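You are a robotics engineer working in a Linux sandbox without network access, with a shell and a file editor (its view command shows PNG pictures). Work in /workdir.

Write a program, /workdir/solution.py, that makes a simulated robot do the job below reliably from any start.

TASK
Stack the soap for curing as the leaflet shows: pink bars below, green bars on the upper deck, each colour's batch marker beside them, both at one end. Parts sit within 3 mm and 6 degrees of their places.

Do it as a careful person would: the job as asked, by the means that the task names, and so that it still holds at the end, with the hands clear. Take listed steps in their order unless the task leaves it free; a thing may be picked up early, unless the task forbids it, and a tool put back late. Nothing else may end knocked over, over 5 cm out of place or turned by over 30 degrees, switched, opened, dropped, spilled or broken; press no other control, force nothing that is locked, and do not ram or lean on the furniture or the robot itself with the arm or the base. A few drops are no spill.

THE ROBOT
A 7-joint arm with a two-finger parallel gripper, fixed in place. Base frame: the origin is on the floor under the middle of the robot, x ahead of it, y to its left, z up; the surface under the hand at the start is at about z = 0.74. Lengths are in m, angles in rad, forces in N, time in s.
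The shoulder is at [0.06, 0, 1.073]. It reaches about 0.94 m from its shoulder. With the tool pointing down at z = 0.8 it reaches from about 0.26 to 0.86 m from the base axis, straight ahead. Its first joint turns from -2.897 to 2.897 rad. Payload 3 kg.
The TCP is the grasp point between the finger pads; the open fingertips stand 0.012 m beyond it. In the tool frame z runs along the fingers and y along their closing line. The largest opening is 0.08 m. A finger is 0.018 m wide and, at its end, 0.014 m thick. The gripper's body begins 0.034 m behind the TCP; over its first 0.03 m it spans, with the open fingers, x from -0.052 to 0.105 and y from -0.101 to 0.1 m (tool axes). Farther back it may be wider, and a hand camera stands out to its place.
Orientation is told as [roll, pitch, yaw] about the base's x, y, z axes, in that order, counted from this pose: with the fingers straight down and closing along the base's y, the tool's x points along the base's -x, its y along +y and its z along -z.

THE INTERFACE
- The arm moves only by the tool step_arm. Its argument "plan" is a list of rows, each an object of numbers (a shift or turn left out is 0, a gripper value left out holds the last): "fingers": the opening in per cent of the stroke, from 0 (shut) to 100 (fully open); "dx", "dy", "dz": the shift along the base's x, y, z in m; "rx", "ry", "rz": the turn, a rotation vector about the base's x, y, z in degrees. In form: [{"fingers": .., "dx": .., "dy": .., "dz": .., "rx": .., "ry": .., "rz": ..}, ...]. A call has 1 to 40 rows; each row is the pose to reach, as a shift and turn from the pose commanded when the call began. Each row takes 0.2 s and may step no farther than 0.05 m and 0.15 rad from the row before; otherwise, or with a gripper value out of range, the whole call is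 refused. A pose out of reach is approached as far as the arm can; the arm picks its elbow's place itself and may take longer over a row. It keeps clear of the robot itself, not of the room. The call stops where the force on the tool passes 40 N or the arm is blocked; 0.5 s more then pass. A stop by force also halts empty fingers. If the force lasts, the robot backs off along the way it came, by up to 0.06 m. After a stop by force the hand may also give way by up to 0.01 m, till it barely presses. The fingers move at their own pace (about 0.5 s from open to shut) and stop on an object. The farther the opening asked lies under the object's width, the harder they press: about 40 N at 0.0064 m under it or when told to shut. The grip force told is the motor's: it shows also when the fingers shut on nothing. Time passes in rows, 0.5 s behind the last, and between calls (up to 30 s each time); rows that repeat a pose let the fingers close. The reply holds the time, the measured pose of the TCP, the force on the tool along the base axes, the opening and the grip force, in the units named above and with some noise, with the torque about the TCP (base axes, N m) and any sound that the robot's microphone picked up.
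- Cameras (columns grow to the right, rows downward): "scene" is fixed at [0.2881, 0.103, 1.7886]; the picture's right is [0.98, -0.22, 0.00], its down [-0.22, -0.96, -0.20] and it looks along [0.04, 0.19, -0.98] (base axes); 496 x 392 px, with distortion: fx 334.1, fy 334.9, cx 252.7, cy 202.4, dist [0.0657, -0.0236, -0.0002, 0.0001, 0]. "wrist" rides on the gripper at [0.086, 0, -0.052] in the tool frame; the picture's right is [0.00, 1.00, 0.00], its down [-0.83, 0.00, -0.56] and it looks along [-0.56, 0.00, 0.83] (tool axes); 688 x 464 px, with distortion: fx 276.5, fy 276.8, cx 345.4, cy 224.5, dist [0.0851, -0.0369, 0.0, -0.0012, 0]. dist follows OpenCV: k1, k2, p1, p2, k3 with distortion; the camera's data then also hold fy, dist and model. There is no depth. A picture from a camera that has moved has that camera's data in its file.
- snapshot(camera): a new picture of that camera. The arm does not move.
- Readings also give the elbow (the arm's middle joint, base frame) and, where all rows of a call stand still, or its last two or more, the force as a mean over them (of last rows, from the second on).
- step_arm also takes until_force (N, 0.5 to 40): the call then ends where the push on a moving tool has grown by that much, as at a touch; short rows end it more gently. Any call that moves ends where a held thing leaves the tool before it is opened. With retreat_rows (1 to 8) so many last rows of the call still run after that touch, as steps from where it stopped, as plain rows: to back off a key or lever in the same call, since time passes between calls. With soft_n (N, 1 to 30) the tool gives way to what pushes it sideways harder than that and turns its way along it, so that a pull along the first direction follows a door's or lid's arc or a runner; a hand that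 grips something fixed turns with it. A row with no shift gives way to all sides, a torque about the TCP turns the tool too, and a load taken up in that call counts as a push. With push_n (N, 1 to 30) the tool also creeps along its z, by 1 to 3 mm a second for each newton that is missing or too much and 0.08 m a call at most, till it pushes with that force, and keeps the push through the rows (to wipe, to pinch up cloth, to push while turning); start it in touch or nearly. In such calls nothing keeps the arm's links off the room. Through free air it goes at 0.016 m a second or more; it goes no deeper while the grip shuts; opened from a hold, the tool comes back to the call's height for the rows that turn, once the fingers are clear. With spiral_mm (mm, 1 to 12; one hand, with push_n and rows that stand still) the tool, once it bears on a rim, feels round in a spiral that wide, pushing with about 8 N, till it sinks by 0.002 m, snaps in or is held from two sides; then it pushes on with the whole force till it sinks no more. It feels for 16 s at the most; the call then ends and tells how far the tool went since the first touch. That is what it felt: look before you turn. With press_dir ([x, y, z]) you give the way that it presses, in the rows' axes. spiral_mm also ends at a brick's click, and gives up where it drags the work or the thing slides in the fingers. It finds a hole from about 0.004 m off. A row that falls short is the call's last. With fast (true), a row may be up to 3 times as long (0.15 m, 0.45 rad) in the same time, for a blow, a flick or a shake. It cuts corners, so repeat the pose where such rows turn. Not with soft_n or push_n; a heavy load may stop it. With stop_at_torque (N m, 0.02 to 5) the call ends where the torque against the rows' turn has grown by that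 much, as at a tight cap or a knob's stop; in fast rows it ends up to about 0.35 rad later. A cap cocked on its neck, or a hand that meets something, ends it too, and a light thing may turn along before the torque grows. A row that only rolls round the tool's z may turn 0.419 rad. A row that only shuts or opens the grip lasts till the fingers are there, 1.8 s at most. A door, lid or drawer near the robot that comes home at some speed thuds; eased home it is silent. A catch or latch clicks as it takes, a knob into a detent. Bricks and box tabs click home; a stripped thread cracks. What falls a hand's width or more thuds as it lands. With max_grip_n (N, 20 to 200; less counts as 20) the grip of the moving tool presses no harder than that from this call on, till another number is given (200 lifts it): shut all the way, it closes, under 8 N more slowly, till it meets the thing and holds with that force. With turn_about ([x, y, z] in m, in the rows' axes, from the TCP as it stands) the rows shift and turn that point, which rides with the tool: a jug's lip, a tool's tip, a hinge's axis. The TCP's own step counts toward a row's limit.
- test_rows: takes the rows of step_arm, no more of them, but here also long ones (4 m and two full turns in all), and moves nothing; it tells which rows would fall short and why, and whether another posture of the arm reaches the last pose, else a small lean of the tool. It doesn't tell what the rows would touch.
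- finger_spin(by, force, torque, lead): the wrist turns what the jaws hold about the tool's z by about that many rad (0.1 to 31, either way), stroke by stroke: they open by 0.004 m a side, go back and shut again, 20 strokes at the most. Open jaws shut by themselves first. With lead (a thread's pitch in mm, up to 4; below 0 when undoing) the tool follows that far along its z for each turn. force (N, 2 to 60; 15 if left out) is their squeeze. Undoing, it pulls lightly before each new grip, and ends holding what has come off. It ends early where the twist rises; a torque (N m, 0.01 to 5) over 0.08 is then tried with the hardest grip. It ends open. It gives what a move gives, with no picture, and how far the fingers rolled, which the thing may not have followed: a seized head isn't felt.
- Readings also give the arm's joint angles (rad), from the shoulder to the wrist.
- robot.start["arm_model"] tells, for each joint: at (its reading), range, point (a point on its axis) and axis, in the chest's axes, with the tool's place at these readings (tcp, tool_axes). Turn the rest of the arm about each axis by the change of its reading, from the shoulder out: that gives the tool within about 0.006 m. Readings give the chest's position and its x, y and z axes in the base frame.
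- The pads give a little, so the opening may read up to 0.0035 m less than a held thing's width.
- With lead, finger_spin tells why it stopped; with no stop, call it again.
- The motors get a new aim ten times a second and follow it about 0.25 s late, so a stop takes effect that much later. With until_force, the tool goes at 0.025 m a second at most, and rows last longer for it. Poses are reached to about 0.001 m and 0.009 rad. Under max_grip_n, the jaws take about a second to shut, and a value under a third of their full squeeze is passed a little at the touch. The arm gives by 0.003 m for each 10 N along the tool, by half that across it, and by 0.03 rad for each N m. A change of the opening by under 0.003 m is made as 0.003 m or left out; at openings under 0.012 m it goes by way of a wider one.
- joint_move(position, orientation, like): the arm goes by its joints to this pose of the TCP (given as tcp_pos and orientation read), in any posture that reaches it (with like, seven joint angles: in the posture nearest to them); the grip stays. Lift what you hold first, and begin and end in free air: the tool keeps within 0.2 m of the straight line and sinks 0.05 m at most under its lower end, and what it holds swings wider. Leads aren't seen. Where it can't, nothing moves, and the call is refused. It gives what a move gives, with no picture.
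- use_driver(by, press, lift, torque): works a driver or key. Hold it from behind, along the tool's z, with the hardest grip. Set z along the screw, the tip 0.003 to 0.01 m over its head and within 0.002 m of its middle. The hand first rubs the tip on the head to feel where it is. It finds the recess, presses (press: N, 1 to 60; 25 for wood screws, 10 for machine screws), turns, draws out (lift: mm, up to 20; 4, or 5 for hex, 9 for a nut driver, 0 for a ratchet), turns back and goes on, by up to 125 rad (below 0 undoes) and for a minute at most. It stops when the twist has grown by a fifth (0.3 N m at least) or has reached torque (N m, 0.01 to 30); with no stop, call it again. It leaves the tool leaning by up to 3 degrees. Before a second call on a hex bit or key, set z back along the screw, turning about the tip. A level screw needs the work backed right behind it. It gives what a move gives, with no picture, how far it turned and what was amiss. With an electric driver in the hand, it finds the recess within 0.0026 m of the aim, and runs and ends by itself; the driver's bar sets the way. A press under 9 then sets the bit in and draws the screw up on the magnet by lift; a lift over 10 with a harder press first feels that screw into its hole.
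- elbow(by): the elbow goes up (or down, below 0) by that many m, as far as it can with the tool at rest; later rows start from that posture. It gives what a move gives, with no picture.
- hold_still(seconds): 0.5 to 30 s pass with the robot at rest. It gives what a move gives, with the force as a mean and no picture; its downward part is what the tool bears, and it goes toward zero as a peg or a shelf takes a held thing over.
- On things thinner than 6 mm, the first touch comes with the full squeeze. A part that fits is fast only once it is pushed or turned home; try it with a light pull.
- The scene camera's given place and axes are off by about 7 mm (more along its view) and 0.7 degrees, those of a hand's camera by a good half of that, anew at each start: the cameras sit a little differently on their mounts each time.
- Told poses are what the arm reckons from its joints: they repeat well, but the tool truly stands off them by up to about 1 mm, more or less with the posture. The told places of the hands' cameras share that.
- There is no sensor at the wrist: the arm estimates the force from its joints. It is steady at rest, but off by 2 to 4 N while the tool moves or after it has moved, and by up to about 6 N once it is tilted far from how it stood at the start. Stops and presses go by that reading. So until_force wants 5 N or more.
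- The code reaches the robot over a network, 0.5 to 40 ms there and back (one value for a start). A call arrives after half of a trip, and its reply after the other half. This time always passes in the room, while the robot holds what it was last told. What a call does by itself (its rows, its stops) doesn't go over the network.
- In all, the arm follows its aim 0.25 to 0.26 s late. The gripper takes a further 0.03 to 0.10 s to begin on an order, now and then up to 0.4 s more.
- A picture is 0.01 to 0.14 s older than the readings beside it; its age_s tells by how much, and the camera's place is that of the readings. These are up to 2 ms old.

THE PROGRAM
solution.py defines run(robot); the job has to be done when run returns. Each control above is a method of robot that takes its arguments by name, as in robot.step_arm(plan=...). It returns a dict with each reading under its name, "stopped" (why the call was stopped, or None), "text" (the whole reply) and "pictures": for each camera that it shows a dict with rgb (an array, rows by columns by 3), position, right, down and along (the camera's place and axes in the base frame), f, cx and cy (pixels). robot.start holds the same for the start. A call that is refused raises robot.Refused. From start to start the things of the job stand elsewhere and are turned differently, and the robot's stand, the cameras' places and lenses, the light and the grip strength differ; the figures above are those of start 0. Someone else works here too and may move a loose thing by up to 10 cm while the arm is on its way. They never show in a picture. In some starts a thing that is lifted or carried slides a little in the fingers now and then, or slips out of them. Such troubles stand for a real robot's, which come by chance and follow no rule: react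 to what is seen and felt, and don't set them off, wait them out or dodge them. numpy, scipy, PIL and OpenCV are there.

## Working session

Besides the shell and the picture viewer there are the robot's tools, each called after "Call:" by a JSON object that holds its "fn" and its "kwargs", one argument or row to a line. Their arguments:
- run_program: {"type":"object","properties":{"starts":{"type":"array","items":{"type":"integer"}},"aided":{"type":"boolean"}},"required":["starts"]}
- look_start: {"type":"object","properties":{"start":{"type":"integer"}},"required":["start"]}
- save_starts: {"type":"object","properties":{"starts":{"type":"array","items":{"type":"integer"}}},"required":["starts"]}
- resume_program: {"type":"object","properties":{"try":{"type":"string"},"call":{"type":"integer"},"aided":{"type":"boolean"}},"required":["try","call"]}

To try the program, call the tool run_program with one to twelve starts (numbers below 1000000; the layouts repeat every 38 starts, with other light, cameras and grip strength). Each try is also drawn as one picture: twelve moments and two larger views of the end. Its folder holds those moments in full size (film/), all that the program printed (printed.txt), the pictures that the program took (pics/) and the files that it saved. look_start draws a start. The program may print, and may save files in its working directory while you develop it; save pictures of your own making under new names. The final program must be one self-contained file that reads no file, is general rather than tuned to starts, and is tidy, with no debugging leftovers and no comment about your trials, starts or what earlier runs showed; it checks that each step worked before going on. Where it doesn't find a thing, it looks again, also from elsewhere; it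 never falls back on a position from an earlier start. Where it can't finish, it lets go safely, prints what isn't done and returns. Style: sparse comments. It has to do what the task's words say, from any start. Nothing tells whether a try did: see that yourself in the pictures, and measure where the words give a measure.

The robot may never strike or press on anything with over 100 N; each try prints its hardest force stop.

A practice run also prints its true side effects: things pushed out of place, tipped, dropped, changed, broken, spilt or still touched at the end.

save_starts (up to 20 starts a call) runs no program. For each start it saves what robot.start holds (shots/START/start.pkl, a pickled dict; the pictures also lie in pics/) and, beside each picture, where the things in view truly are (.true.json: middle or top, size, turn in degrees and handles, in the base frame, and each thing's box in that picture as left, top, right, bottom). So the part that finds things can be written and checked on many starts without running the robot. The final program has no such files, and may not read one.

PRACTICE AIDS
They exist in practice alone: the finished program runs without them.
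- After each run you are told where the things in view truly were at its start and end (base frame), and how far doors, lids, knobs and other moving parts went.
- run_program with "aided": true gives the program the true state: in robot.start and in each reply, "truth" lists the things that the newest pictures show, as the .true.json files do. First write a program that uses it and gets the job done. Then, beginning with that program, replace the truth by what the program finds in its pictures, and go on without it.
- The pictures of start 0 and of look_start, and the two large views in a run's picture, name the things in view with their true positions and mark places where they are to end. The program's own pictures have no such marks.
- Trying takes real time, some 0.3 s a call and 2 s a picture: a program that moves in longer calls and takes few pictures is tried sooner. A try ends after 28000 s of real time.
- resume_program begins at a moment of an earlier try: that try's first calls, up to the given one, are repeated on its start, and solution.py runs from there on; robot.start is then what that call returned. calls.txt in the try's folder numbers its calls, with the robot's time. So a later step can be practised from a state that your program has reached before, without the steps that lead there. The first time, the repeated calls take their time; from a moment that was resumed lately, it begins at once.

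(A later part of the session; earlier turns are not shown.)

```bash
cd /workdir; cat src/a_base.py src/b_find.py
```

```text
"""Builds the soap curing stack in the leaflet's order: pink bars and marker, posts, deck, green bars and marker.

Poses are 4x4 matrices in the base frame, lengths in m, angles in rad.
"""
import itertools
from collections import Counter, namedtuple

import cv2
import numpy as np
from scipy import ndimage, sparse
from scipy.optimize import least_squares
from scipy.spatial import cKDTree
from scipy.spatial.transform import Rotation

TABLE = 0.74
DEG = np.pi / 180


class Failure(Exception):
    """The job can't go on."""


class Setback(Exception):
    """A step didn't work out, or things aren't where they were."""


class Misfit(Setback):
    """The held thing sits in the hand otherwise than its move allows."""


# ---------------------------------------------------------------- poses

def shift(x=0.0, y=0.0, z=0.0):
    T = np.eye(4)
    T[:3, 3] = x, y, z
    return T


def turn(x=0.0, y=0.0, z=0.0):
    T = np.eye(4)
    T[:3, :3] = cv2.Rodrigues(np.array([x, y, z], float))[0]
    return T


def step(d):
    return shift(*d[:3]) @ turn(*d[3:])


def inv(T):
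    out = np.eye(4)
    out[:3, :3] = T[:3, :3].T
    out[:3, 3] = -T[:3, 3] @ T[:3, :3]
    return out


def apply(T, points):
    return np.asarray(points) @ T[:3, :3].T + T[:3, 3]


def rotvec(T):
    return Rotation.from_matrix(T[:3, :3]).as_rotvec()


def heading(T):
    return np.arctan2(T[1, 0], T[0, 0])


def wrap(angle):
    return (angle + np.pi) % (2 * np.pi) - np.pi


def at_height(T, z):
    return shift(z=z - T[2, 3]) @ T


def backed(tool, distance):
    """A tool pose drawn back as nearly upward as it can be along its pads."""
    way = (0, 0, 1) - tool[2, 1] * tool[:3, 1]
    return shift(*(distance * way / norm(way))) @ tool


def apart(A, B):
    """Distance and angle between two poses."""
    return norm(A[:3, 3] - B[:3, 3]), np.arccos(np.clip(((A[:3, :3] * B[:3, :3]).sum() - 1) / 2, -1, 1))


def norm(v):
    return np.linalg.norm(v, axis=-1)


def ramp(x, low, high):
    return np.clip((x - low) / (high - low), 0, 1)


DOWN = turn(y=np.pi)


# ---------------------------------------------------------------- shapes

class Solid:
    """A convex solid through rings of vertices (counter-clockwise, from the bottom up)."""

    def __init__(self, rings, sharp=True):
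        rings = np.array(rings, float)
        levels, n = rings.shape[:2]
        self.corners = rings.reshape(-1, 3)
        self.centre = self.corners.mean(0)
        self.swollen = self.corners + 0.004 * np.sign(np.round(self.corners - self.centre, 6))
        after = np.roll(rings, -1, 1)
        normals = np.cross(after[:-1] - rings[:-1], rings[1:] - rings[:-1]).reshape(-1, 3)
        normals = np.vstack([normals / norm(normals)[:, None], [[0, 0, -1], [0, 0, 1]]])
        self.planes = np.c_[normals, -(normals @ self.corners.T).max(1)]
        self.edges = []
        for k, i in itertools.product(range(levels), range(n)):
            below = (k - 1) * n + i if k else -2
            above = k * n + i if k < levels - 1 else -1
            self.edges.append((rings[k, i], after[k, i], below, above, sharp or k in (0, levels - 1)))
            if k < levels - 1:
                self.edges.append((rings[k, i], rings[k + 1, i], above, k * n + (i - 1) % n, sharp))

    def entry(self, eye, rays):
        """Where each ray from the eye enters the solid, in ray lengths; inf where it misses."""
        gap = self.planes[:, :3] @ eye + self.planes[:, 3]
        rate = rays @ self.planes[:, :3].T + 1e-12
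        t = -gap / rate
        first = np.where(rate < 0, t, 0).max(1)
        last = np.where(rate > 0, t, np.inf).min(1)
        return np.where(first < last, first, np.inf)


def rectangle(xs, ys, z):
    x0, x1 = sorted(xs)
    y0, y1 = sorted(ys)
    return [(x0, y0, z), (x1, y0, z), (x1, y1, z), (x0, y1, z)]


def both(half, middle=0.0):
    return middle - half, middle + half


def box(xs, ys, zs):
    return Solid([rectangle(xs, ys, z) for z in sorted(zs)])


def lathe(*profile):
    a = np.arange(20) * np.pi / 10
    return Solid([np.c_[1.006 * r * np.cos(a), 1.006 * r * np.sin(a), np.full(20, z)] for r, z in profile], False)


def spread(a, b, spacing):
    n = max(1, round(norm(np.subtract(b, a)) / spacing))
    return a + np.outer((np.arange(n) + 0.5) / n, np.subtract(b, a))


class Shape:
    """Convex solids, with sample points on their edges (for pictures) and faces (for clearance)."""

    def __init__(self, solids, spacing=0.0025, holes=()):
        self.solids, self.holes = solids, holes
        corners = np.vstack([s.corners for s in solids])
        self.low, self.high = corners.min(0), corners.max(0)
        self.boxes = np.array([np.c_[s.corners.min(0), s.corners.max(0)] for s in solids])
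        self.centre, self.half = (self.low + self.high) / 2, (self.high - self.low) / 2
        self.radius = norm(corners - self.centre).max()
        rows = [(p, (b - a) / norm(b - a), s.centre - p, s.planes[f], s.planes[g], sharp)
                for s in solids for a, b, f, g, sharp in s.edges for p in spread(a, b, spacing)]
        # Where solids adjoin there is no edge.
        rows = [row for row, gap in zip(rows, self.distance(np.array([r[0] + 3e-4 * np.array([r[3][:3] - r[4][:3], r[4][:3] - r[3][:3]]) for r in rows]).reshape(-1, 3)).reshape(-1, 2).min(1)) if gap > 0]
        for hole, a in itertools.product(holes, np.arange(16) * np.pi / 8):
            out = np.array([np.cos(a), np.sin(a), 0])
            rows.append((hole + 0.0055 * out, (-out[1], out[0], 0), out, (0, 0, 1, 0), (0, 0, -1, 0), True))
        self.points, self.along, self.inward, self.face_a, self.face_b, self.sharp = map(np.array, zip(*rows))
        cells = np.random.default_rng(0).uniform(self.low, self.high, (4000, 3))
        self.body = cells[self.distance(cells) < -0.0015][:150]
        cell = max(0.005, 1.5 * spacing)
        cells = np.array(list(itertools.product(*(np.linspace(a, b, 2 + int((b - a) / cell)) for a, b in zip(self.low, self.high)))))
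        cloud = np.vstack([corners, self.points, cells[abs(self.distance(cells) + 0.4 * cell) < 0.5 * cell]])
        self.cloud = cloud[np.unique(np.round(cloud / 0.002), axis=0, return_index=True)[1]]

    def distance(self, points):
        """Signed distance of points from the shape, a little low off its corners."""
        return np.min([(points @ s.planes[:, :3].T + s.planes[:, 3]).max(1) for s in self.solids], 0)

    def outline(self, eye):
        """Edge points that face the eye: places, directions, inward directions, and which lie on the silhouette."""
        eye = np.append(eye, 1)
        a, b = self.face_a @ eye > 0, self.face_b @ eye > 0
        use = (a != b) | (a & b & self.sharp)
        return self.points[use], self.along[use], self.inward[use], (a != b)[use]


SLOTS = 0.046 * (np.arange(6) - 2.5)
RIDGES = 0.020 * (np.arange(4) - 1.5)
SLOT_DEPTH = 0.008
HOLE_X, HOLE_Y = 0.157, 0.040
HOLES = np.array([(x * HOLE_X, y * HOLE_Y, 0) for x in (-1, 1) for y in (-1, 0, 1)])
PEG, POST_BODY = 0.013, 0.095
DECK_HEIGHT, BASE_HEIGHT, HOLDER_HEIGHT = 0.018, 0.028, 0.016


def rack():
    solids = [Solid([rectangle(both(half, x), both(0.047), z)
                     for half, z in ((0.0085, -SLOT_DEPTH), (0.0085, -0.002), (0.0065, 0))])
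              for x in 0.046 * np.arange(-3, 4)]
    for s in (-1, 1):
        solids += [box((s * 0.142, s * 0.172), both(0.055), (-DECK_HEIGHT, 0)),
                   box(both(0.142), (s * 0.047, s * 0.055), (-DECK_HEIGHT, 0)),
                   box(both(0.142), (s * 0.018, s * 0.032), (-0.014, -SLOT_DEPTH))]
    return Shape(solids, 0.005, HOLES)


# A rack's origin is the middle of its top; every other origin is the middle of the foot, with x across the thickness.
LOW_PEG = lathe((0.003, 0), (0.005, 0.003), (0.005, PEG))
SHAPES = {
    "bar": Shape([box(both(0.013), both(0.044), (0, 0.0655))]
                 + [Solid([rectangle(both(0.012), both(0.004, y), 0.0655), rectangle(both(0.0118), both(0.0015, y), 0.0675)])
                    for y in RIDGES]),
    "marker": Shape([box(both(0.006), both(0.022), (0.021, 0.051)), lathe((0.009, PEG), (0.009, 0.021)), LOW_PEG], 0.0015),
    "post": Shape([lathe((0.009, PEG), (0.009, PEG + POST_BODY)), LOW_PEG,
                   lathe((0.005, PEG + POST_BODY), (0.005, 0.118), (0.003, 0.121))]),
    "base": rack(),
    "deck": rack(),
    "holder": Shape([box(both(0.0675), both(0.020), (0, HOLDER_HEIGHT))], 0.004),
    "leaflet": Shape([Solid([rectangle(both(0.212), (0, 0.195), 0), rectangle(both(0.212), (0.140, 0.144), 0.266)])], 0.008),
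}
SHAPES["leaflet"].cloud = SHAPES["leaflet"].cloud * (1.03, 1.03, 1.06) - (0, 0.006, 0)


class Thing:
    def __init__(self, kind, colour, T):
        self.kind, self.colour, self.T = kind, colour, T
        self.shape = SHAPES[kind]
        self.place = self.pose = None
        self.strayed = False

    def __str__(self):
        return f"{self.colour} {self.kind}" if self.kind in ("bar", "marker") else self.kind

    @property
    def centre(self):
        return apply(self.T, self.shape.centre)

    @property
    def upright(self):
        return self.T[2, 2] > 0.97

    @property
    def cloud(self):
        return apply(self.T, self.shape.cloud)

    @property
    def sort(self):
        return self.kind, self.colour

    @property
    def done(self):
        return self.place is not None and self.place.wants == self.sort

    def at(self, T):
        return Thing(self.kind, self.colour, T)

    def entry(self, eye, rays):
        out = np.full(len(rays), np.inf)
        to = self.centre - eye
        near = to @ to - (rays @ to) ** 2 / (rays ** 2).sum(1) < self.shape.radius ** 2
        if near.any():
            eye, rays = apply(inv(self.T), eye), rays[near] @ self.T[:3, :3]
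            out[near] = np.min([s.entry(eye, rays) for s in self.shape.solids], 0)
        return out

    def distance(self, points):
        return self.shape.distance(apply(inv(self.T), points))

    def overlaps(self, other):
        if norm(self.centre - other.centre) > self.shape.radius + other.shape.radius:
            return False
        return any((a.distance(apply(b.T, b.shape.body)) < -0.001).mean() > 0.04 for a, b in ((self, other), (other, self)))


def finger_solids(opening):
    """Both fingers as the hand camera sees them, slightly enlarged, in the tool frame."""
    levels = ((-0.045, 0.008, 0.027), (-0.022, 0.008, 0.027), (-0.007, 0, 0.0155), (0.0105, 0, 0.0155))
    solids = []
    for s in (-1, 1):
        rings = [rectangle(both(0.0105), (s * (opening / 2 + a - 0.0012), s * (opening / 2 + b)), z) for z, a, b in levels]
        solids += [Solid(rings[k:k + 2]) for k in range(3)]
    return solids


def hand_boxes(opening):
    """The gripper as boxes in the tool frame (rows of x, y and z spans); the first ten are the fingers."""
    w = opening / 2
    steps = ((0, 0.0145, -0.007, 0.012), (0, 0.0163, -0.0105, -0.007), (0, 0.0182, -0.013, -0.0105),
             (0.003, 0.021, -0.018, -0.013), (0.005, 0.026, -0.036, -0.018))
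    fingers = [(both(0.009), sorted((s * (w + a), s * (w + b))), (z0, z1)) for s in (-1, 1) for a, b, z0, z1 in steps]
    return np.array(fingers + [
        (both(0.021), both(0.102), (-0.065, -0.034)), (both(0.032), both(0.104), (-0.130, -0.065)),
        ((-0.053, -0.02), both(0.020), (-0.088, -0.038)), ((0.068, 0.108), both(0.018), (-0.082, -0.038)),
        ((0.02, 0.08), both(0.008), (-0.120, -0.060)), (both(0.05), both(0.05), (-0.300, -0.105)),
        (both(0.045), both(0.095), (-0.165, -0.130))])


# ---------------------------------------------------------------- pictures

def chroma(rgb):
    log = np.log(cv2.GaussianBlur(rgb.astype(np.float32), (0, 0), 0.8) + 6)
    return np.stack([log[..., 0] - log[..., 1], log[..., 2] - log[..., 1]], -1)


def colour_cast(picture):
    values = chroma(picture["rgb"])[picture["rgb"][..., 1] > 50]
    cast = np.array([0.03, -0.08])
    for reach in (0.16, 0.1):
        cast = np.median(np.vstack([values[norm(values - cast) < reach], cast]), 0)
    return cast.astype(np.float32)


class View:
    """A picture with its camera model, the likeness of each pixel to each colour, and the fingers in it."""

    # hue and half its width in degrees, and the saturations between which the likeness rises
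    COLOURS = {"pink": (14, 32, 0.09, 0.19), "green": (-140, 38, 0.07, 0.16), "blue": (128, 30, 0.07, 0.16),
               "wood": (-57, 22, 0.15, 0.26), "brown": (-43, 19, 0.24, 0.36)}

    def __init__(self, picture, cast, fix=np.eye(4), tool=None, opening=None):
        self.rgb = picture["rgb"]
        self.smooth = cv2.GaussianBlur(self.rgb, (0, 0), 0.6)
        u, _, vt = np.linalg.svd(np.array([picture["right"], picture["down"], picture["along"]]).T)
        self.told = shift(*picture["position"])
        self.told[:3, :3] = u @ vt
        self.T = self.told @ fix
        self.f = np.array([picture["f"], picture.get("fy", picture["f"])])
        self.c = np.array([picture["cx"], picture["cy"]])
        self.dist = np.array(picture.get("dist", np.zeros(5)), float)
        self.size = np.array(self.rgb.shape[1::-1])
        self.tool, self.opening = tool, opening
        raw = chroma(self.rgb)
        self.like = self.classify(raw - cast, self.COLOURS)
        self.like["brown"] *= ramp((raw - cast) @ np.float32([1, 0.55]), 0.08, 0.14)
        # Overexposure washes out both the colour and the cast.
        glare = ramp(self.smooth.max(-1).astype(np.float32), 200, 232)
        for name, like in self.classify(2.2 * raw, ("pink", "green")).items():
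            self.like[name] = np.maximum(self.like[name], glare * like)
        self.like["white"] = ramp(norm(raw - cast), 0.2, 0.11) * ramp(self.smooth[..., 1].astype(np.float32), 25, 45)
        self.like["dark"] = ramp(self.smooth.max(-1).astype(np.float32), 42, 26) * (1 - self.like["blue"])
        self.frame = np.ones(self.rgb.shape[:2], np.uint8)
        self.frame[-16:] = tool is None
        self.free = self.frame.copy()
        if tool is not None:
            for solid in finger_solids(opening):
                self.paint(self.free, apply(tool, solid.corners), 0)

    def classify(self, c, names):
        hue, saturation = np.degrees(np.arctan2(c[..., 1], c[..., 0])), norm(c)
        return {name: ramp(abs((hue - h + 180) % 360 - 180), w + 6, w - 6) * ramp(saturation, low, high)
                for name in names for h, w, low, high in [self.COLOURS[name]]}

    @property
    def eye(self):
        return self.T[:3, 3]

    def project(self, points):
        q = (np.asarray(points) - self.eye) @ self.T[:3, :3]
        z = np.maximum(q[..., 2], 1e-4)
        x, y = q[..., 0] / z, q[..., 1] / z
        r = np.minimum(x * x + y * y, 2.6)
        k1, k2, p1, p2, k3 = self.dist
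        g = 1 + r * (k1 + r * (k2 + r * k3))
        xc, yc = np.clip(x, -2, 2), np.clip(y, -2, 2)
        uv = np.stack([x * g + 2 * p1 * xc * yc + p2 * (r + 2 * xc * xc), y * g + p1 * (r + 2 * yc * yc) + 2 * p2 * xc * yc], -1)
        return np.clip(uv * self.f + self.c, -2e4, 2e4)

    def rays(self, uv):
        camera = np.array([[self.f[0], 0, self.c[0]], [0, self.f[1], self.c[1]], [0, 0, 1]])
        xy = cv2.undistortPoints(np.array(uv, float).reshape(-1, 1, 2), camera, self.dist)[:, 0]
        return np.c_[xy, np.ones(len(xy))] @ self.T[:3, :3].T

    def on_level(self, uv, z):
        rays = self.rays(uv)
        return self.eye + rays * ((z - self.eye[2]) / np.minimum(rays[:, 2:], -0.02))

    def paint(self, image, points, value):
        hull = cv2.convexHull(np.round(self.project(points)).astype(np.int32))
        cv2.fillConvexPoly(image, hull, value)

    def hide(self, thing):
        for solid, image in itertools.product(thing.shape.solids, (self.free, self.frame)):
            self.paint(image, apply(thing.T, solid.swollen), 0)

    def likeness(self, thing, uv):
        own = sample(self.like[thing.colour], uv)
        also = {"marker": {"white": 0.7}, "post": {"wood": 0.3, "dark": 0.5}}.get(thing.kind, {})
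        return np.max([own] + [weight * sample(self.like[name], uv) for name, weight in also.items()], 0)

    def sees(self, points, things, depth=None):
        """Which points lie in the picture with nothing before them (or before `depth` along their rays)."""
        uv, local = self.project(points), apply(inv(self.tool), points)
        held = (abs(local[:, 1]) < self.opening / 2 + 0.002) & (local[:, 2] < 0.03) | (local[:, 0] > 0.011)
        keep = np.where(held, sample(self.frame, uv), sample(self.free, uv)) > 0.99
        rays = points[keep] - self.eye
        first = np.min([t.entry(self.eye, rays) for t in things] + [np.full(len(rays), np.inf)], 0)
        keep[keep] = first > (1 if depth is None else depth[keep]) - 0.0008 / norm(rays)
        return keep


def sample(image, uv, method=cv2.INTER_LINEAR):
    if not uv.size:
        return np.zeros(uv.shape[:-1] + image.shape[2:], np.float32)
    grid = np.asarray(uv, np.float32).reshape(-1, uv.shape[-2], 2)
    out = cv2.remap(image, grid, None, method, borderMode=cv2.BORDER_CONSTANT, borderValue=0)
    return out.reshape(uv.shape[:-1] + image.shape[2:]).astype(np.float32)


def level_grid(centre, half, z, cell):
    a = np.arange(-round(half / cell), round(half / cell) + 1) * cell
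    x, y = np.meshgrid(centre[0] + a, centre[1] + a)
    return np.stack([x, y, np.full(x.shape, z)], -1)


# ---------------------------------------------------------------- finding the racks

def table_centre(views):
    for view in views:
        v, u = np.nonzero(cv2.erode((view.like["blue"] * view.free > 0.8).astype(np.uint8), np.ones((3, 3))))
        if len(u) > 500:
            points = view.on_level(np.c_[u, v], TABLE)
            points = points[norm(points[:, :2]) < 1.15]
            if len(points) > 500:
                return np.mean(np.percentile(points, [5, 95], axis=0), 0)
    return None


def best_matches(image, grid, template, half, yaws, count, apart):
    """Best places (score, x, y, yaw) of a pattern, given as a function of x and y, in a level map."""
    cell = grid[0, 1, 0] - grid[0, 0, 0]
    patch = level_grid((0, 0), half, 0, cell)
    scores = np.array([cv2.filter2D(image, -1, template(*apply(turn(z=-yaw), patch).transpose(2, 0, 1)[:2]).astype(np.float32),
                                    borderType=cv2.BORDER_CONSTANT) for yaw in yaws])
    best, which, found = scores.max(0), scores.argmax(0), []
    for _ in range(count):
        i = np.unravel_index(best.argmax(), best.shape)
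        found.append((best[i], *grid[i][:2], yaws[which[i]]))
        best[norm(grid - grid[i]) < apart] = -1
    return found


def rack_pattern(x, y):
    inside = (abs(x) < 0.172) & (abs(y) < 0.055)
    slot = abs(x[..., None] - SLOTS).min(-1) < 0.0135
    gaps = slot & ((abs(y) < 0.015) | (abs(abs(y) - 0.04) < 0.005))
    wood = inside & ~(slot & (abs(y) < 0.047) & (abs(abs(y) - 0.025) > 0.006))
    around = (abs(x) < 0.19) & (abs(y) < 0.073) & ((abs(x) > 0.177) | (abs(y) > 0.061))
    return wood / wood.sum() - 0.6 * gaps / gaps.sum() - 0.4 * around / around.sum()


def find_racks(view, centre, away):
    """The base and the deck on the table, with y pointing roughly along `away`, or None."""
    grid = level_grid(centre, 0.45, TABLE + 0.02, 0.003)
    uv = view.project(grid)
    lit = view.like["wood"] * ramp(view.rgb[..., 0].astype(np.float32), 35, 70)
    found = best_matches(sample(lit, uv), grid, rack_pattern, 0.205, np.arange(0, 180, 2) * DEG, 2, 0.105)
    if found[1][0] < 0.3:
        return None
    poses, blue = [], []
    for _, x, y, yaw in found:
        T = shift(x, y, TABLE) @ turn(z=yaw)
        poses.append(T if T[:2, 1] @ away[:2] > 0 else T @ turn(z=np.pi))
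        gaps = np.array([(s + a, b, 0.004) for s in SLOTS for a in (-0.008, 0, 0.008) for b in np.arange(-0.012, 0.013, 0.004)])
        blue.append(sample(view.like["blue"], view.project(apply(T, gaps))).mean())
    k = int(np.argmin(blue))
    return Thing("base", "wood", poses[k] @ shift(z=BASE_HEIGHT)), Thing("deck", "wood", poses[1 - k] @ shift(z=DECK_HEIGHT))


def find_hole(view, point, reach):
    """The pixel of a dark round hole near a point on a level face, or None."""
    sight = view.eye - point
    grid = level_grid(point, reach + 0.008, point[2], 0.0004)
    uv = view.project(grid)
    if sight[2] < 0.45 * norm(sight) or sample(view.free, uv)[::8, ::8].mean() < 0.9:
        return None
    red = sample(view.rgb, uv, cv2.INTER_CUBIC)[..., 0]
    closed = cv2.morphologyEx(red, cv2.MORPH_CLOSE, cv2.getStructuringElement(cv2.MORPH_ELLIPSE, (37, 37)))
    _, _, stats, centres = cv2.connectedComponentsWithStats((red < 0.57 * closed - 2).astype(np.uint8))
    for (left, top, w, h, area), middle in zip(stats[1:], centres[1:]):
        offset = (middle - len(grid) // 2) * 0.0004
        whole = min(left, top) > 0 and max(left + w, top + h) < len(grid)
        if whole and 380 < area < 800 and abs(w - h) < 5 and 0.7 < area / (w * h) < 0.88 and norm(offset) < reach:
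            return view.project(point + np.append(offset, 0))
    return None


def calibrate(views, racks):
    """Fits the hand camera's mounting error and the racks' poses to their holes. Returns the error as a pose."""
    starts = [r.T for r in racks]

    def use(x):
        for view in views:
            view.T = view.told @ step(x[:6])
        for r, T, d in zip(racks, starts, x[6:].reshape(-1, 3)):
            r.T = T @ shift(d[0], d[1]) @ turn(z=d[2])
        return np.vstack([apply(r.T, HOLES) for r in racks])

    def errors(x):
        holes = use(x)
        return np.concatenate([view.project(holes[k]) - uv for view, k, uv in seen] + [x[:3] / 0.01, x[3:6] / 0.02])

    x = np.zeros(6 + 3 * len(racks))
    for reach in (0.016, 0.007, 0.004):
        holes = use(x)
        seen = [(view, k, uv) for view in views for k, hole in enumerate(holes)
                for uv in [find_hole(view, hole, reach)] if uv is not None]
        if len(seen) < 16:
            return None
        x = least_squares(errors, x, loss="cauchy" if reach < 0.01 else "soft_l1", f_scale=0.5, x_scale=0.001).x
    return step(x[:6]) if np.median(abs(errors(x))) < 0.5 else None
```

```bash
cd /workdir; cat src/b_fit.py src/b_detect.py
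```

```text
# ---------------------------------------------------------------- fitting shapes to pictures

def seen_edges(view, thing, others):
    """A thing's visible edge points: places, pixels, inward normals there, how squarely each shows, silhouette flags."""
    points, along, inward, rim = thing.shape.outline(apply(inv(thing.T), view.eye))
    keep = view.sees(apply(thing.T, points), [thing, *others])
    points, along, inward, rim = points[keep], along[keep], inward[keep], rim[keep]
    uv, ahead, inside = (view.project(apply(thing.T, points + d)) for d in (0, 1e-4 * along, 1e-3 * inward))
    length = norm(ahead - uv) + 1e-9
    normal = (ahead - uv)[:, ::-1] * (1, -1) / length[:, None]
    normal *= np.where(((inside - uv) * normal).sum(1) < 0, -1, 1)[:, None]
    return points, uv, normal, length * norm(apply(thing.T, points) - view.eye) / (1e-4 * view.f[0]), rim


def edge_matches(view, thing, others, reach):
    """Pairs a thing's visible edge points with colour edges: points, normals, matched pixels, weights, silhouette flags."""
    points, uv, normal, square, rim = seen_edges(view, thing, others)
    if len(points) < 6:
        return None
    if not len(thing.shape.holes):
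        rim = rim & np.isinf(thing.entry(view.eye, view.rays(uv - 1.5 * normal)))
    pixels = np.maximum(1.2, reach * view.f[0] / norm(apply(thing.T, points) - view.eye))[:, None]
    s = np.arange(-np.ceil(pixels.max()) - 2.5, np.ceil(pixels.max()) + 2.6, 0.5)
    line = uv[:, None] + s[:, None] * normal[:, None]
    colour, like, free = sample(view.smooth, line, cv2.INTER_CUBIC), view.likeness(thing, line), sample(view.frame, line)
    change = norm(colour[:, 2:] - colour[:, :-2])
    here, before, after = change[:, 3:-3], change[:, 2:-4], change[:, 4:-2]
    inner, outer, s = like[:, 8:], like[:, :-8], s[4:-4]
    fits = np.where(rim[:, None], (0.1 + inner) * (1 - 0.6 * outer), 0.4 * np.minimum(inner, outer))
    strength = np.minimum(here / (colour[:, 4:-4].mean(-1) + 25), 0.45) * fits * (here >= before) * (here > after)
    strength *= (abs(s) <= pixels + 0.3) * (free[:, 4:-4] > 0.99)
    rows = np.arange(len(uv))
    best = rows, (strength * np.exp(-0.7 * (s / pixels) ** 2)).argmax(1)
    offset = s[best[1]] + 0.25 * np.clip((after[best] - before[best]) / (2 * here[best] - before[best] - after[best] + 1e-6), -1, 1)
    weight = ramp(strength[best], 0.01, 0.12) * ramp(square, 0.2, 0.5)
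    return points, normal, uv + offset[:, None] * normal, weight, rim & (square > 0.4)


def fit(thing, views, others, freedom, reaches=(0.004, 0.002, 0.001), frame=None, telling=None):
    """Moves a thing onto its edges in the pictures and returns the share of its outline that meets an edge.

    `freedom` tells how far it may plausibly shift and turn along the axes of `frame` (default: level, at its middle).
    With `telling`, one of these axes, the edges that tell the shift along it count most.
    """
    frame = shift(*thing.centre) if frame is None else frame
    local, freedom = inv(frame) @ thing.T, np.array(freedom, float)
    axes = np.diag(freedom)[freedom > 0]
    x = np.zeros(len(axes))

    def errors(x):
        T = frame @ step(x @ axes) @ local
        return np.concatenate([((view.project(apply(T, m[0])) - m[2]) * m[1]).sum(1) for view, m in matches])

    for reach in reaches:
        matches = [(view, m) for view in views for m in [edge_matches(view, thing, others, reach)] if m]
        if not matches:
            return 0.0
        weight, rim = (np.concatenate([m[k] for _, m in matches]) for k in (3, 4))
        pixel = np.concatenate([np.full(len(m[0]), norm(thing.centre - view.eye) / view.f[0]) for view, m in matches])
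        now = errors(x)
        J = np.array([(errors(x + d) - now) / 1e-3 for d in 1e-3 * np.eye(len(x))]).reshape(len(x), len(now)).T
        start, left = x, now
        for width in (0.6, 0.4, 0.25, 0.25):
            w = 0.25 * weight / (1 + (left / np.maximum(0.5, width * reach / pixel)) ** 2) ** 2
            x = start - np.linalg.solve(J.T @ (w[:, None] * J) + np.eye(len(x)), J.T @ (w * now) + start)
            left = now + J @ (x - start)
        thing.T = frame @ step(x @ axes) @ local
    met = ramp(weight, 0, 0.5) * (abs(left) < np.maximum(0.9, 0.0006 / pixel))
    share = rim * (1 if telling is None else 0.1 + (J[:, telling] * pixel / freedom[telling]) ** 2 * 3)
    return met @ share / (share.sum() + 5)


def refit(thing, views, others, freedom, offsets, frame=None):
    """Like `fit`, but from several offsets along the axes of `frame`, keeping the best."""
    frame = shift(*thing.centre) if frame is None else frame
    tries = [thing.at(frame @ step(d) @ inv(frame) @ thing.T) for d in offsets]
    supports = [fit(t, views, others, freedom, frame=frame) for t in tries]
    k = int(np.argmax(supports))
    thing.T = tries[k].T
    return supports[k]


def contrast(thing, view, others, way):
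    """How much more of its colour shows just inside a thing's outline than just outside, above all across a direction."""
    points, uv, normal, _, rim = seen_edges(view, thing, others)
    if len(points) < 6:
        return 0.0
    rate = ((view.project(apply(thing.T, points) + 1e-3 * way) - uv) * normal).sum(1)
    inner, outer = (uv[:, None] + s * np.array([3, 5, 7])[:, None] * normal[:, None] for s in (1, -1))
    weight = rim * (0.1 + abs(rate)) * np.isinf(thing.entry(view.eye, view.rays(outer[:, 0])))
    weight *= sample(view.free if thing.kind == "post" else view.frame, outer).min(1)
    return (view.likeness(thing, inner) - view.likeness(thing, outer)).mean(1) @ weight / (weight.sum() + 1)


def find_slide(thing, view, others):
    """The pose to which a held thing has slid, mostly downward. Changes too small or too unsure to tell are left out."""
    down = -view.tool[2, :3]
    frame = view.tool @ turn(y=np.arctan2(down[0], down[2]))
    slender = thing.kind == "post"
    freedom = (0.001, 0.0007, 0.01, 0.005, 0.005 if slender else 0.03, 0.05 if thing.kind == "marker" else 0.003)

    def attempt(offset):
        trial = thing.at(frame @ step(offset) @ inv(frame) @ thing.T)
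        support = fit(trial, [view], others, freedom, frame=frame, telling=2) + contrast(trial, view, others, frame[:3, 2])
        change = inv(frame) @ trial.T @ inv(thing.T) @ frame
        d = np.r_[change[:3, 3], rotvec(change)]
        oddness = (15 * abs(d[0]) + 0.6 * abs(d[4]) + 30 * max(0, -d[2] - 0.002)) * (1 + slender)
        return support / 2 - min(0.25, oddness), support / 2, d

    tries = [attempt((0, 0, z, 0, 0, 0)) for z in np.arange(0, 0.04 if slender else 0.026, 0.002)]
    for _ in range(4):
        best = max(tries, key=lambda t: t[0])
        tries += [attempt(best[2] + (s * x, 0, s * z, 0, s * a, 0)) for s in (-1, 1)
                  for x, z, a in ((0.003, 0, 0), (0, 0.002, 0), (0, 0, 0.08), (0, 0, 0.2))]
        if max(t[0] for t in tries) < best[0] + 0.01:
            break
    score, support, d = max(tries, key=lambda t: t[0])
    log("load", thing, first=tries[0][1], sup=support, d=1000 * d[:3], r=d[3:] / DEG)
    pivoted = abs(d[0]) > 0.004 or abs(d[4]) > 2 * DEG
    d = d * (1 if pivoted else 0.5 * (thing.kind == "bar"), 0, abs(d[2]) > 0.0022, 0, pivoted, abs(d[5]) > DEG)
    return frame @ step(d) @ inv(frame) @ thing.T if support > 0.5 or score > tries[0][0] + 0.2 else thing.T


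def ridge_evidence(bar, views, others):
    """Positive if the outline of a bar's top shows the ridges, negative if it is straight."""
    ys, zs, evidence = np.arange(-0.0395, 0.04, 0.001), np.arange(0.062, 0.0711, 0.00025), 0.0
    for view, x in itertools.product(views, (-0.013, 0.013)):
        sheet = apply(bar.T, [[(x, y, z) for y in ys] for z in zs])
        uv = view.project(sheet)
        free = view.sees(sheet[-1], others) & np.isinf(bar.entry(view.eye, sheet[-1] - view.eye)) & (sheet[-1, :, 2] > TABLE + 0.005)
        if free.mean() > 0.8:
            colours = sample(view.smooth, uv, cv2.INTER_CUBIC)
            heights = zs[2:-2][norm(colours[4:] - colours[:-4]).argmax(0)].reshape(4, 20)
            left, crest, right = (np.median(heights[:, k:k + 4], 1) for k in (0, 8, 16))
            rise = crest - (left + right) / 2
            bumps = (abs(left - right) < 0.0008) * (abs(rise - 0.0012) < 0.0018) * (2 * ramp(rise, 0.0002, 0.0009) - 1)
            across, along = uv[-1, 40] - uv[0, 40], uv[0, 41] - uv[0, 39]
            evidence += ramp(abs(np.linalg.det([across, along])) / norm(along), 3.5, 6) * bumps.mean()
    return evidence


def right_way_up(bar, views, others):
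    """A bar's pose, turned over if its ridges are on the other side."""
    other = bar.at(bar.T @ shift(z=0.066) @ turn(y=np.pi))
    fit(other, views, others, ON_TABLE, (0.002, 0.001))
    log("ridges", bar, a=ridge_evidence(bar, views, others), b=ridge_evidence(other, views, others))
    return max(bar, other, key=lambda t: ridge_evidence(t, views, others) + 0.3 * t.upright).T


def filling(thing, views, others):
    """How much of a thing shows its colour where it should, and how much of it is in view (1 for a whole view)."""
    points = apply(thing.T, thing.shape.body)
    values = [view.likeness(thing, view.project(points[view.sees(points, others, thing.entry(view.eye, points - view.eye))]))
              for view in views]
    values = np.concatenate(values)
    return values.sum() / max(len(values), 1), len(values) / len(points)


ON_TABLE = (0.01, 0.01, 0, 0, 0, 0.2)
LOOSE = (0.01, 0.01, 0.01, 0.2, 0.2, 0.2)
NUDGES = 0.003 * np.array([(x, y, 0, 0, 0, 0) for x, y in ((0, 0), (1, 0), (-1, 0), (0, 1), (0, -1))])


# ---------------------------------------------------------------- finding the other things

# Resting poses on the table, the handiest first, each with the height at which it is looked for.
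RESTS = {
    "bar": [(shift(), 0.0655), (shift(0, 0.033, 0.044) @ turn(x=90 * DEG), 0.088), (shift(-0.033, 0, 0.013) @ turn(y=90 * DEG), 0.026)],
    "marker": [(shift(), 0.051), (shift(-0.025, 0, 0.0105) @ turn(y=95 * DEG), 0.0125)],
    "post": [(shift(z=0.003), 0.095), (shift(-0.06, 0, 0.009) @ turn(y=90 * DEG), 0.010)],
    "holder": [(shift(), HOLDER_HEIGHT)],
    "base": [(shift(z=BASE_HEIGHT), BASE_HEIGHT)],
    "deck": [(shift(z=DECK_HEIGHT), DECK_HEIGHT)],
}


def level_map(views, probe, grid, known):
    """How well the views agree that each point of a level grid has the probe's colour, known things left aside."""
    total, count = np.zeros(grid.shape[:2]), np.zeros(grid.shape[:2])
    for view in views:
        free = view.free.copy()
        for thing in known:
            for solid in thing.shape.solids:
                corners = apply(thing.T, solid.corners)
                if corners[:, 2].max() > grid[0, 0, 2] - 0.004:
                    view.paint(free, np.c_[corners[:, :2], np.maximum(corners[:, 2], grid[0, 0, 2])], 0)
        uv = view.project(grid)
        sight = view.eye - grid
        weight = sample(free, uv) * ramp(sight[..., 2] / norm(sight), 0.25, 0.5)
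        total += weight * view.likeness(probe, uv)
        count += weight
    return total / (count + 0.05)


def candidates(views, kind, colour, rest, table, known, count):
    T, level = rest
    probe = Thing(kind, colour, T)
    grid = level_grid(table.T[:2, 3], 0.5, TABLE + level, 0.002)
    image = ramp(level_map(views, probe, grid, known), 0.3, 0.9).astype(np.float32)

    def pattern(x, y):
        gap = probe.distance(np.c_[x.ravel(), y.ravel(), np.full(x.size, level - 0.003)]).reshape(x.shape)
        inside = gap < 0
        distance = cv2.distanceTransform((~inside).astype(np.uint8), cv2.DIST_L2, 3) * 0.002
        ring = (distance > 0.003) & (distance < 0.011)
        return inside / inside.sum() - 0.8 * ring / ring.sum()

    upright = T[2, 2] > 0.9
    yaws = np.arange(0, 1 if kind == "post" and upright else 360 if kind == "marker" and not upright else 180, 5) * DEG
    reach = 0.025 if kind == "post" and upright else probe.shape.radius + 0.012
    return [(score, probe.at(shift(x, y, TABLE) @ turn(z=yaw) @ T))
            for score, x, y, yaw in best_matches(image * table.holds(grid, -0.04), grid, pattern, reach, yaws, count, 0.02)
            if score > 0.25 and table.holds((x, y, TABLE), -0.01)]


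def find_leaflet(views, base):
    def pattern(x, y):
        sheet = (abs(x) < 0.208) & (abs(y - 0.012) < 0.008)
        before = (abs(x) < 0.208) & (abs(y + 0.010) < 0.006)
        beside = (abs(abs(x) - 0.228) < 0.010) & (abs(y - 0.012) < 0.012)
        return sheet / sheet.sum() - 0.5 * before / before.sum() - 0.5 * beside / beside.sum()

    leaflet = Thing("leaflet", "white", np.eye(4))
    grid = level_grid(apply(base.T, (0, 0.12, 0)), 0.36, TABLE, 0.003)
    image = level_map(views, leaflet, grid, []).astype(np.float32)
    (score, x, y, yaw), = best_matches(image, grid, pattern, 0.25, heading(base.T) + np.arange(-40, 41) * DEG, 1, 0)
    leaflet.T = shift(x, y, TABLE) @ turn(z=yaw)
    return leaflet if score > 0.45 else None


class Table:
    """The blue top, with y pointing the leaflet's way."""

    half = np.array([0.394, 0.309])

    def __init__(self, views, leaflet):
        def pattern(x, y):
            edge = np.maximum(abs(x) - self.half[0], abs(y) - self.half[1])
            return -np.sign(edge) * (abs(edge) < 0.02)

        grid = level_grid(leaflet.T[:2, 3], 0.65, TABLE, 0.005)
        image = level_map(views, Thing("holder", "blue", np.eye(4)), grid, []).astype(np.float32)
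        (_, x, y, yaw), = best_matches(image, grid, pattern, 0.48, heading(leaflet.T) + np.arange(-12, 13) * DEG, 1, 0)
        self.T = shift(x, y, TABLE) @ turn(z=yaw)

    def margin(self, points):
        return (self.half - abs(apply(inv(self.T), points)[..., :2])).min(-1)

    def holds(self, points, margin=0.0):
        return self.margin(points) > margin


def unexplained(view, probe, known):
    """+1 where the probe's colour shows and no known thing accounts for it, -1 where the probe can't be, else 0."""
    alike, tall = 1 - view.free, np.zeros_like(view.free)
    for thing in known:
        for solid in thing.shape.solids:
            corners = apply(thing.T, solid.swollen)
            if thing.colour in (probe.colour, "white") or (thing.colour, probe.colour) == ("brown", "wood"):
                view.paint(alike, corners, 1)
            elif corners[:, 2].max() > TABLE + 0.04:
                view.paint(tall, corners, 1)
    own = ramp(view.like[probe.colour], 0.3, 0.8) * (1 - alike)
    if len(probe.shape.holes):
        own = cv2.morphologyEx(own, cv2.MORPH_CLOSE, cv2.getStructuringElement(cv2.MORPH_ELLIPSE, (41, 41)))
    other = ramp(view.likeness(probe, np.indices(own.shape)[::-1].transpose(1, 2, 0)), 0.5, 0.1) * (1 - alike) * (1 - tall)
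    return (own - other * (1 - own)).astype(np.float32)


def fit_block(half, point, eyes, rays, depths, weights):
    """The pose near a point of a block that meets as many rays of positive weight, and as few others, as can be."""
    rng, count = np.random.default_rng(0), 900
    R, t = Rotation.random(count, rng).as_matrix(), point + rng.normal(0, 0.3 * norm(half), (count, 3))
    for scale in 0.72 ** np.arange(12):
        t[:, 2] = np.maximum(t[:, 2], TABLE + abs(R[:, 2]) @ half)
        start = ((eyes @ R) - (t[:, None] @ R)).astype(np.float32)
        rate = 1 / ((rays @ R).astype(np.float32) + 1e-9)
        middle, span = -start * rate, half.astype(np.float32) * abs(rate)
        first = (middle - span).max(-1)
        score = (first < np.minimum((middle + span).min(-1), depths)) @ weights
        best = np.argsort(-score)[:int(6 + 50 * scale)]
        parents = np.resize(best, count if scale > 0.3 else count // 2)
        noise = scale * rng.normal(0, 1, (len(parents), 6)) * (np.arange(len(parents)) >= len(best))[:, None]
        R, t = R[parents] @ Rotation.from_rotvec(0.3 * noise[:, 3:]).as_matrix(), t[parents] + 0.008 * noise[:, :3]
    T = shift(*t[0])
    T[:3, :3] = R[0]
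    return T


def tumbled(views, probe, known, table):
    """Possible poses of a thing that lies askew or on top of others."""
    maps = [unexplained(view, probe, known) for view in views]
    grid = np.vstack([level_grid(table.T[:2, 3], 0.5, TABLE + z, 0.007) for z in np.arange(0.008, 0.22, 0.01)])
    votes = sum(sample(cv2.blur(image, (5, 5)), view.project(grid)) for view, image in zip(views, maps)) * table.holds(grid, -0.02)
    box = np.c_[probe.shape.low, probe.shape.high] if len(probe.shape.holes) else probe.shape.boxes[0]
    half = (box[:, 1] - box[:, 0]) / 2
    for _ in range(4):
        point = grid[np.unravel_index(votes.argmax(), votes.shape)]
        near = norm(grid - point) < norm(half)
        if votes.max() < 1.2:
            break
        point = np.average(grid[near], 0, ramp(votes[near], 0.6 * votes.max(), votes.max()))
        votes[near] = 0
        eyes, rays, weights = [], [], []
        for view, image in zip(views, maps):
            disc = level_grid((0, 0), 1, 0, 0.1).reshape(-1, 3)
            uv = view.project(point + (1.2 * norm(half) + 0.015) * disc[norm(disc) < 1] @ view.T[:3, :3].T)
            weight = sample(image, uv)
            if (weight > 0.5).sum() > 2:
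                rays.append(view.rays(uv[weight != 0]))
                weights.append(weight[weight != 0])
                eyes.append(np.tile(view.eye, (len(rays[-1]), 1)))
        if len(rays) < 2:
            continue
        depths = np.concatenate([np.min([t.entry(eye[0], r) for t in known], 0) for eye, r in zip(eyes, rays)])
        T = fit_block(half, point, np.vstack(eyes), np.vstack(rays), depths + 0.002, np.concatenate(weights))
        for flip in (np.eye(4), turn(x=np.pi)):
            thing = probe.at(T @ flip @ shift(*-box.mean(1)))
            fit(thing, views, known, LOOSE, (0.008, 0.004))
            along = np.eye(6)[half.argmax()] * (0.003 + 0.03 * half.max())
            refit(thing, views, known, LOOSE, [k * along for k in (0, -1, 1)], thing.T @ shift(*thing.shape.centre))
            if thing.kind == "post":
                thing.T = thing.T @ turn(z=np.arctan2(thing.T[2, 1], thing.T[2, 0]) + np.pi)
            yield thing


def can_rest(thing, known):
    """Whether a thing touches another or stands firmly on the table."""
    cloud = thing.cloud
    feet = cloud[cloud[:, 2] < TABLE + 0.004, :2].astype(np.float32)
    return (any(t.distance(cloud).min() < 0.004 for t in known)
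            or len(feet) > 2 and cv2.pointPolygonTest(cv2.convexHull(feet), tuple(thing.centre[:2]), True) > -0.003)


def sure(thing, support):
    return support > (0.67 if len(thing.shape.holes) else 0.5)


def search(views, wanted, known, table, attempts=range(4)):
    """Looks for things, given as (kind, colour), besides the known ones. Returns each found with whether it was plain to see.

    The attempts go from standing things (0) to lying ones (1) and to any pose (from 2 on).
    """
    wanted, found = list(wanted), {}
    for attempt in attempts:
        taken = known + list(found)
        offers = sorted((offer for kind, colour in set(wanted) for rest in RESTS[kind][:3 if attempt else 1]
                         for offer in candidates(views, kind, colour, rest, table, taken, wanted.count((kind, colour)) + 2)),
                        key=lambda offer: -offer[0])
        likely, rated = [], []
        for score, thing in offers:
            if score > 0.5 and not any(thing.overlaps(t) for t in taken + likely):
                likely.append(thing)
        if attempt > 1:
            offers += [(0, thing) for sort in set(wanted) for thing in tumbled(views, Thing(*sort, None), taken, table)
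                       if can_rest(thing, taken + [t for t in likely if not t.overlaps(thing)])]
        for score, thing in offers:
            if not any(thing.overlaps(t) for t in taken):
                others = taken + [t for t in likely if t is not thing and not t.overlaps(thing)]
                support = fit(thing, views, others, ON_TABLE)
                if attempt and score and support > 0.25:
                    support = refit(thing, views, others, ON_TABLE, 2 * NUDGES)
                fill, seen = filling(thing, views, others)
                if attempt:
                    log("offer", thing, at=1000 * thing.centre, z=thing.T[2, :3], score=score, sup=support, fill=fill, seen=seen)
                passable = attempt > 1 and support > (0.3 if thing.kind == "bar" else 0.4)
                if (sure(thing, support) or passable) and fill > 0.45 and seen > 0.6:
                    rated.append((support * fill + 0.04 * bool(score), thing))
        for _, thing in sorted(rated, key=lambda r: -r[0]):
            if thing.sort in wanted and not any(thing.overlaps(t) for t in known + list(found)):
                wanted.remove(thing.sort)
                found[thing] = attempt == 0
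        if not wanted:
            break
    return found


def stray_area(view, things, spot, reach=0.2):
    """How much pink or green that belongs to no known thing shows round a spot."""
    area = 0.0
    for colour in ("pink", "green"):
        known = 1 - view.free
        for thing in things:
            if thing.colour in (colour, "white"):
                for solid in thing.shape.solids:
                    view.paint(known, apply(thing.T, solid.swollen), 1)
        v, u = np.nonzero(cv2.erode(((view.like[colour] > 0.7) & (known == 0) & (view.smooth.max(-1) > 50)).astype(np.uint8), np.ones((5, 5))))
        if len(u):
            points = view.on_level(np.c_[u, v], max(spot[2], TABLE + 0.03))
            area += ((norm(points - view.eye) / view.f[0]) ** 2)[norm(points - spot) < reach].sum()
    return area
```

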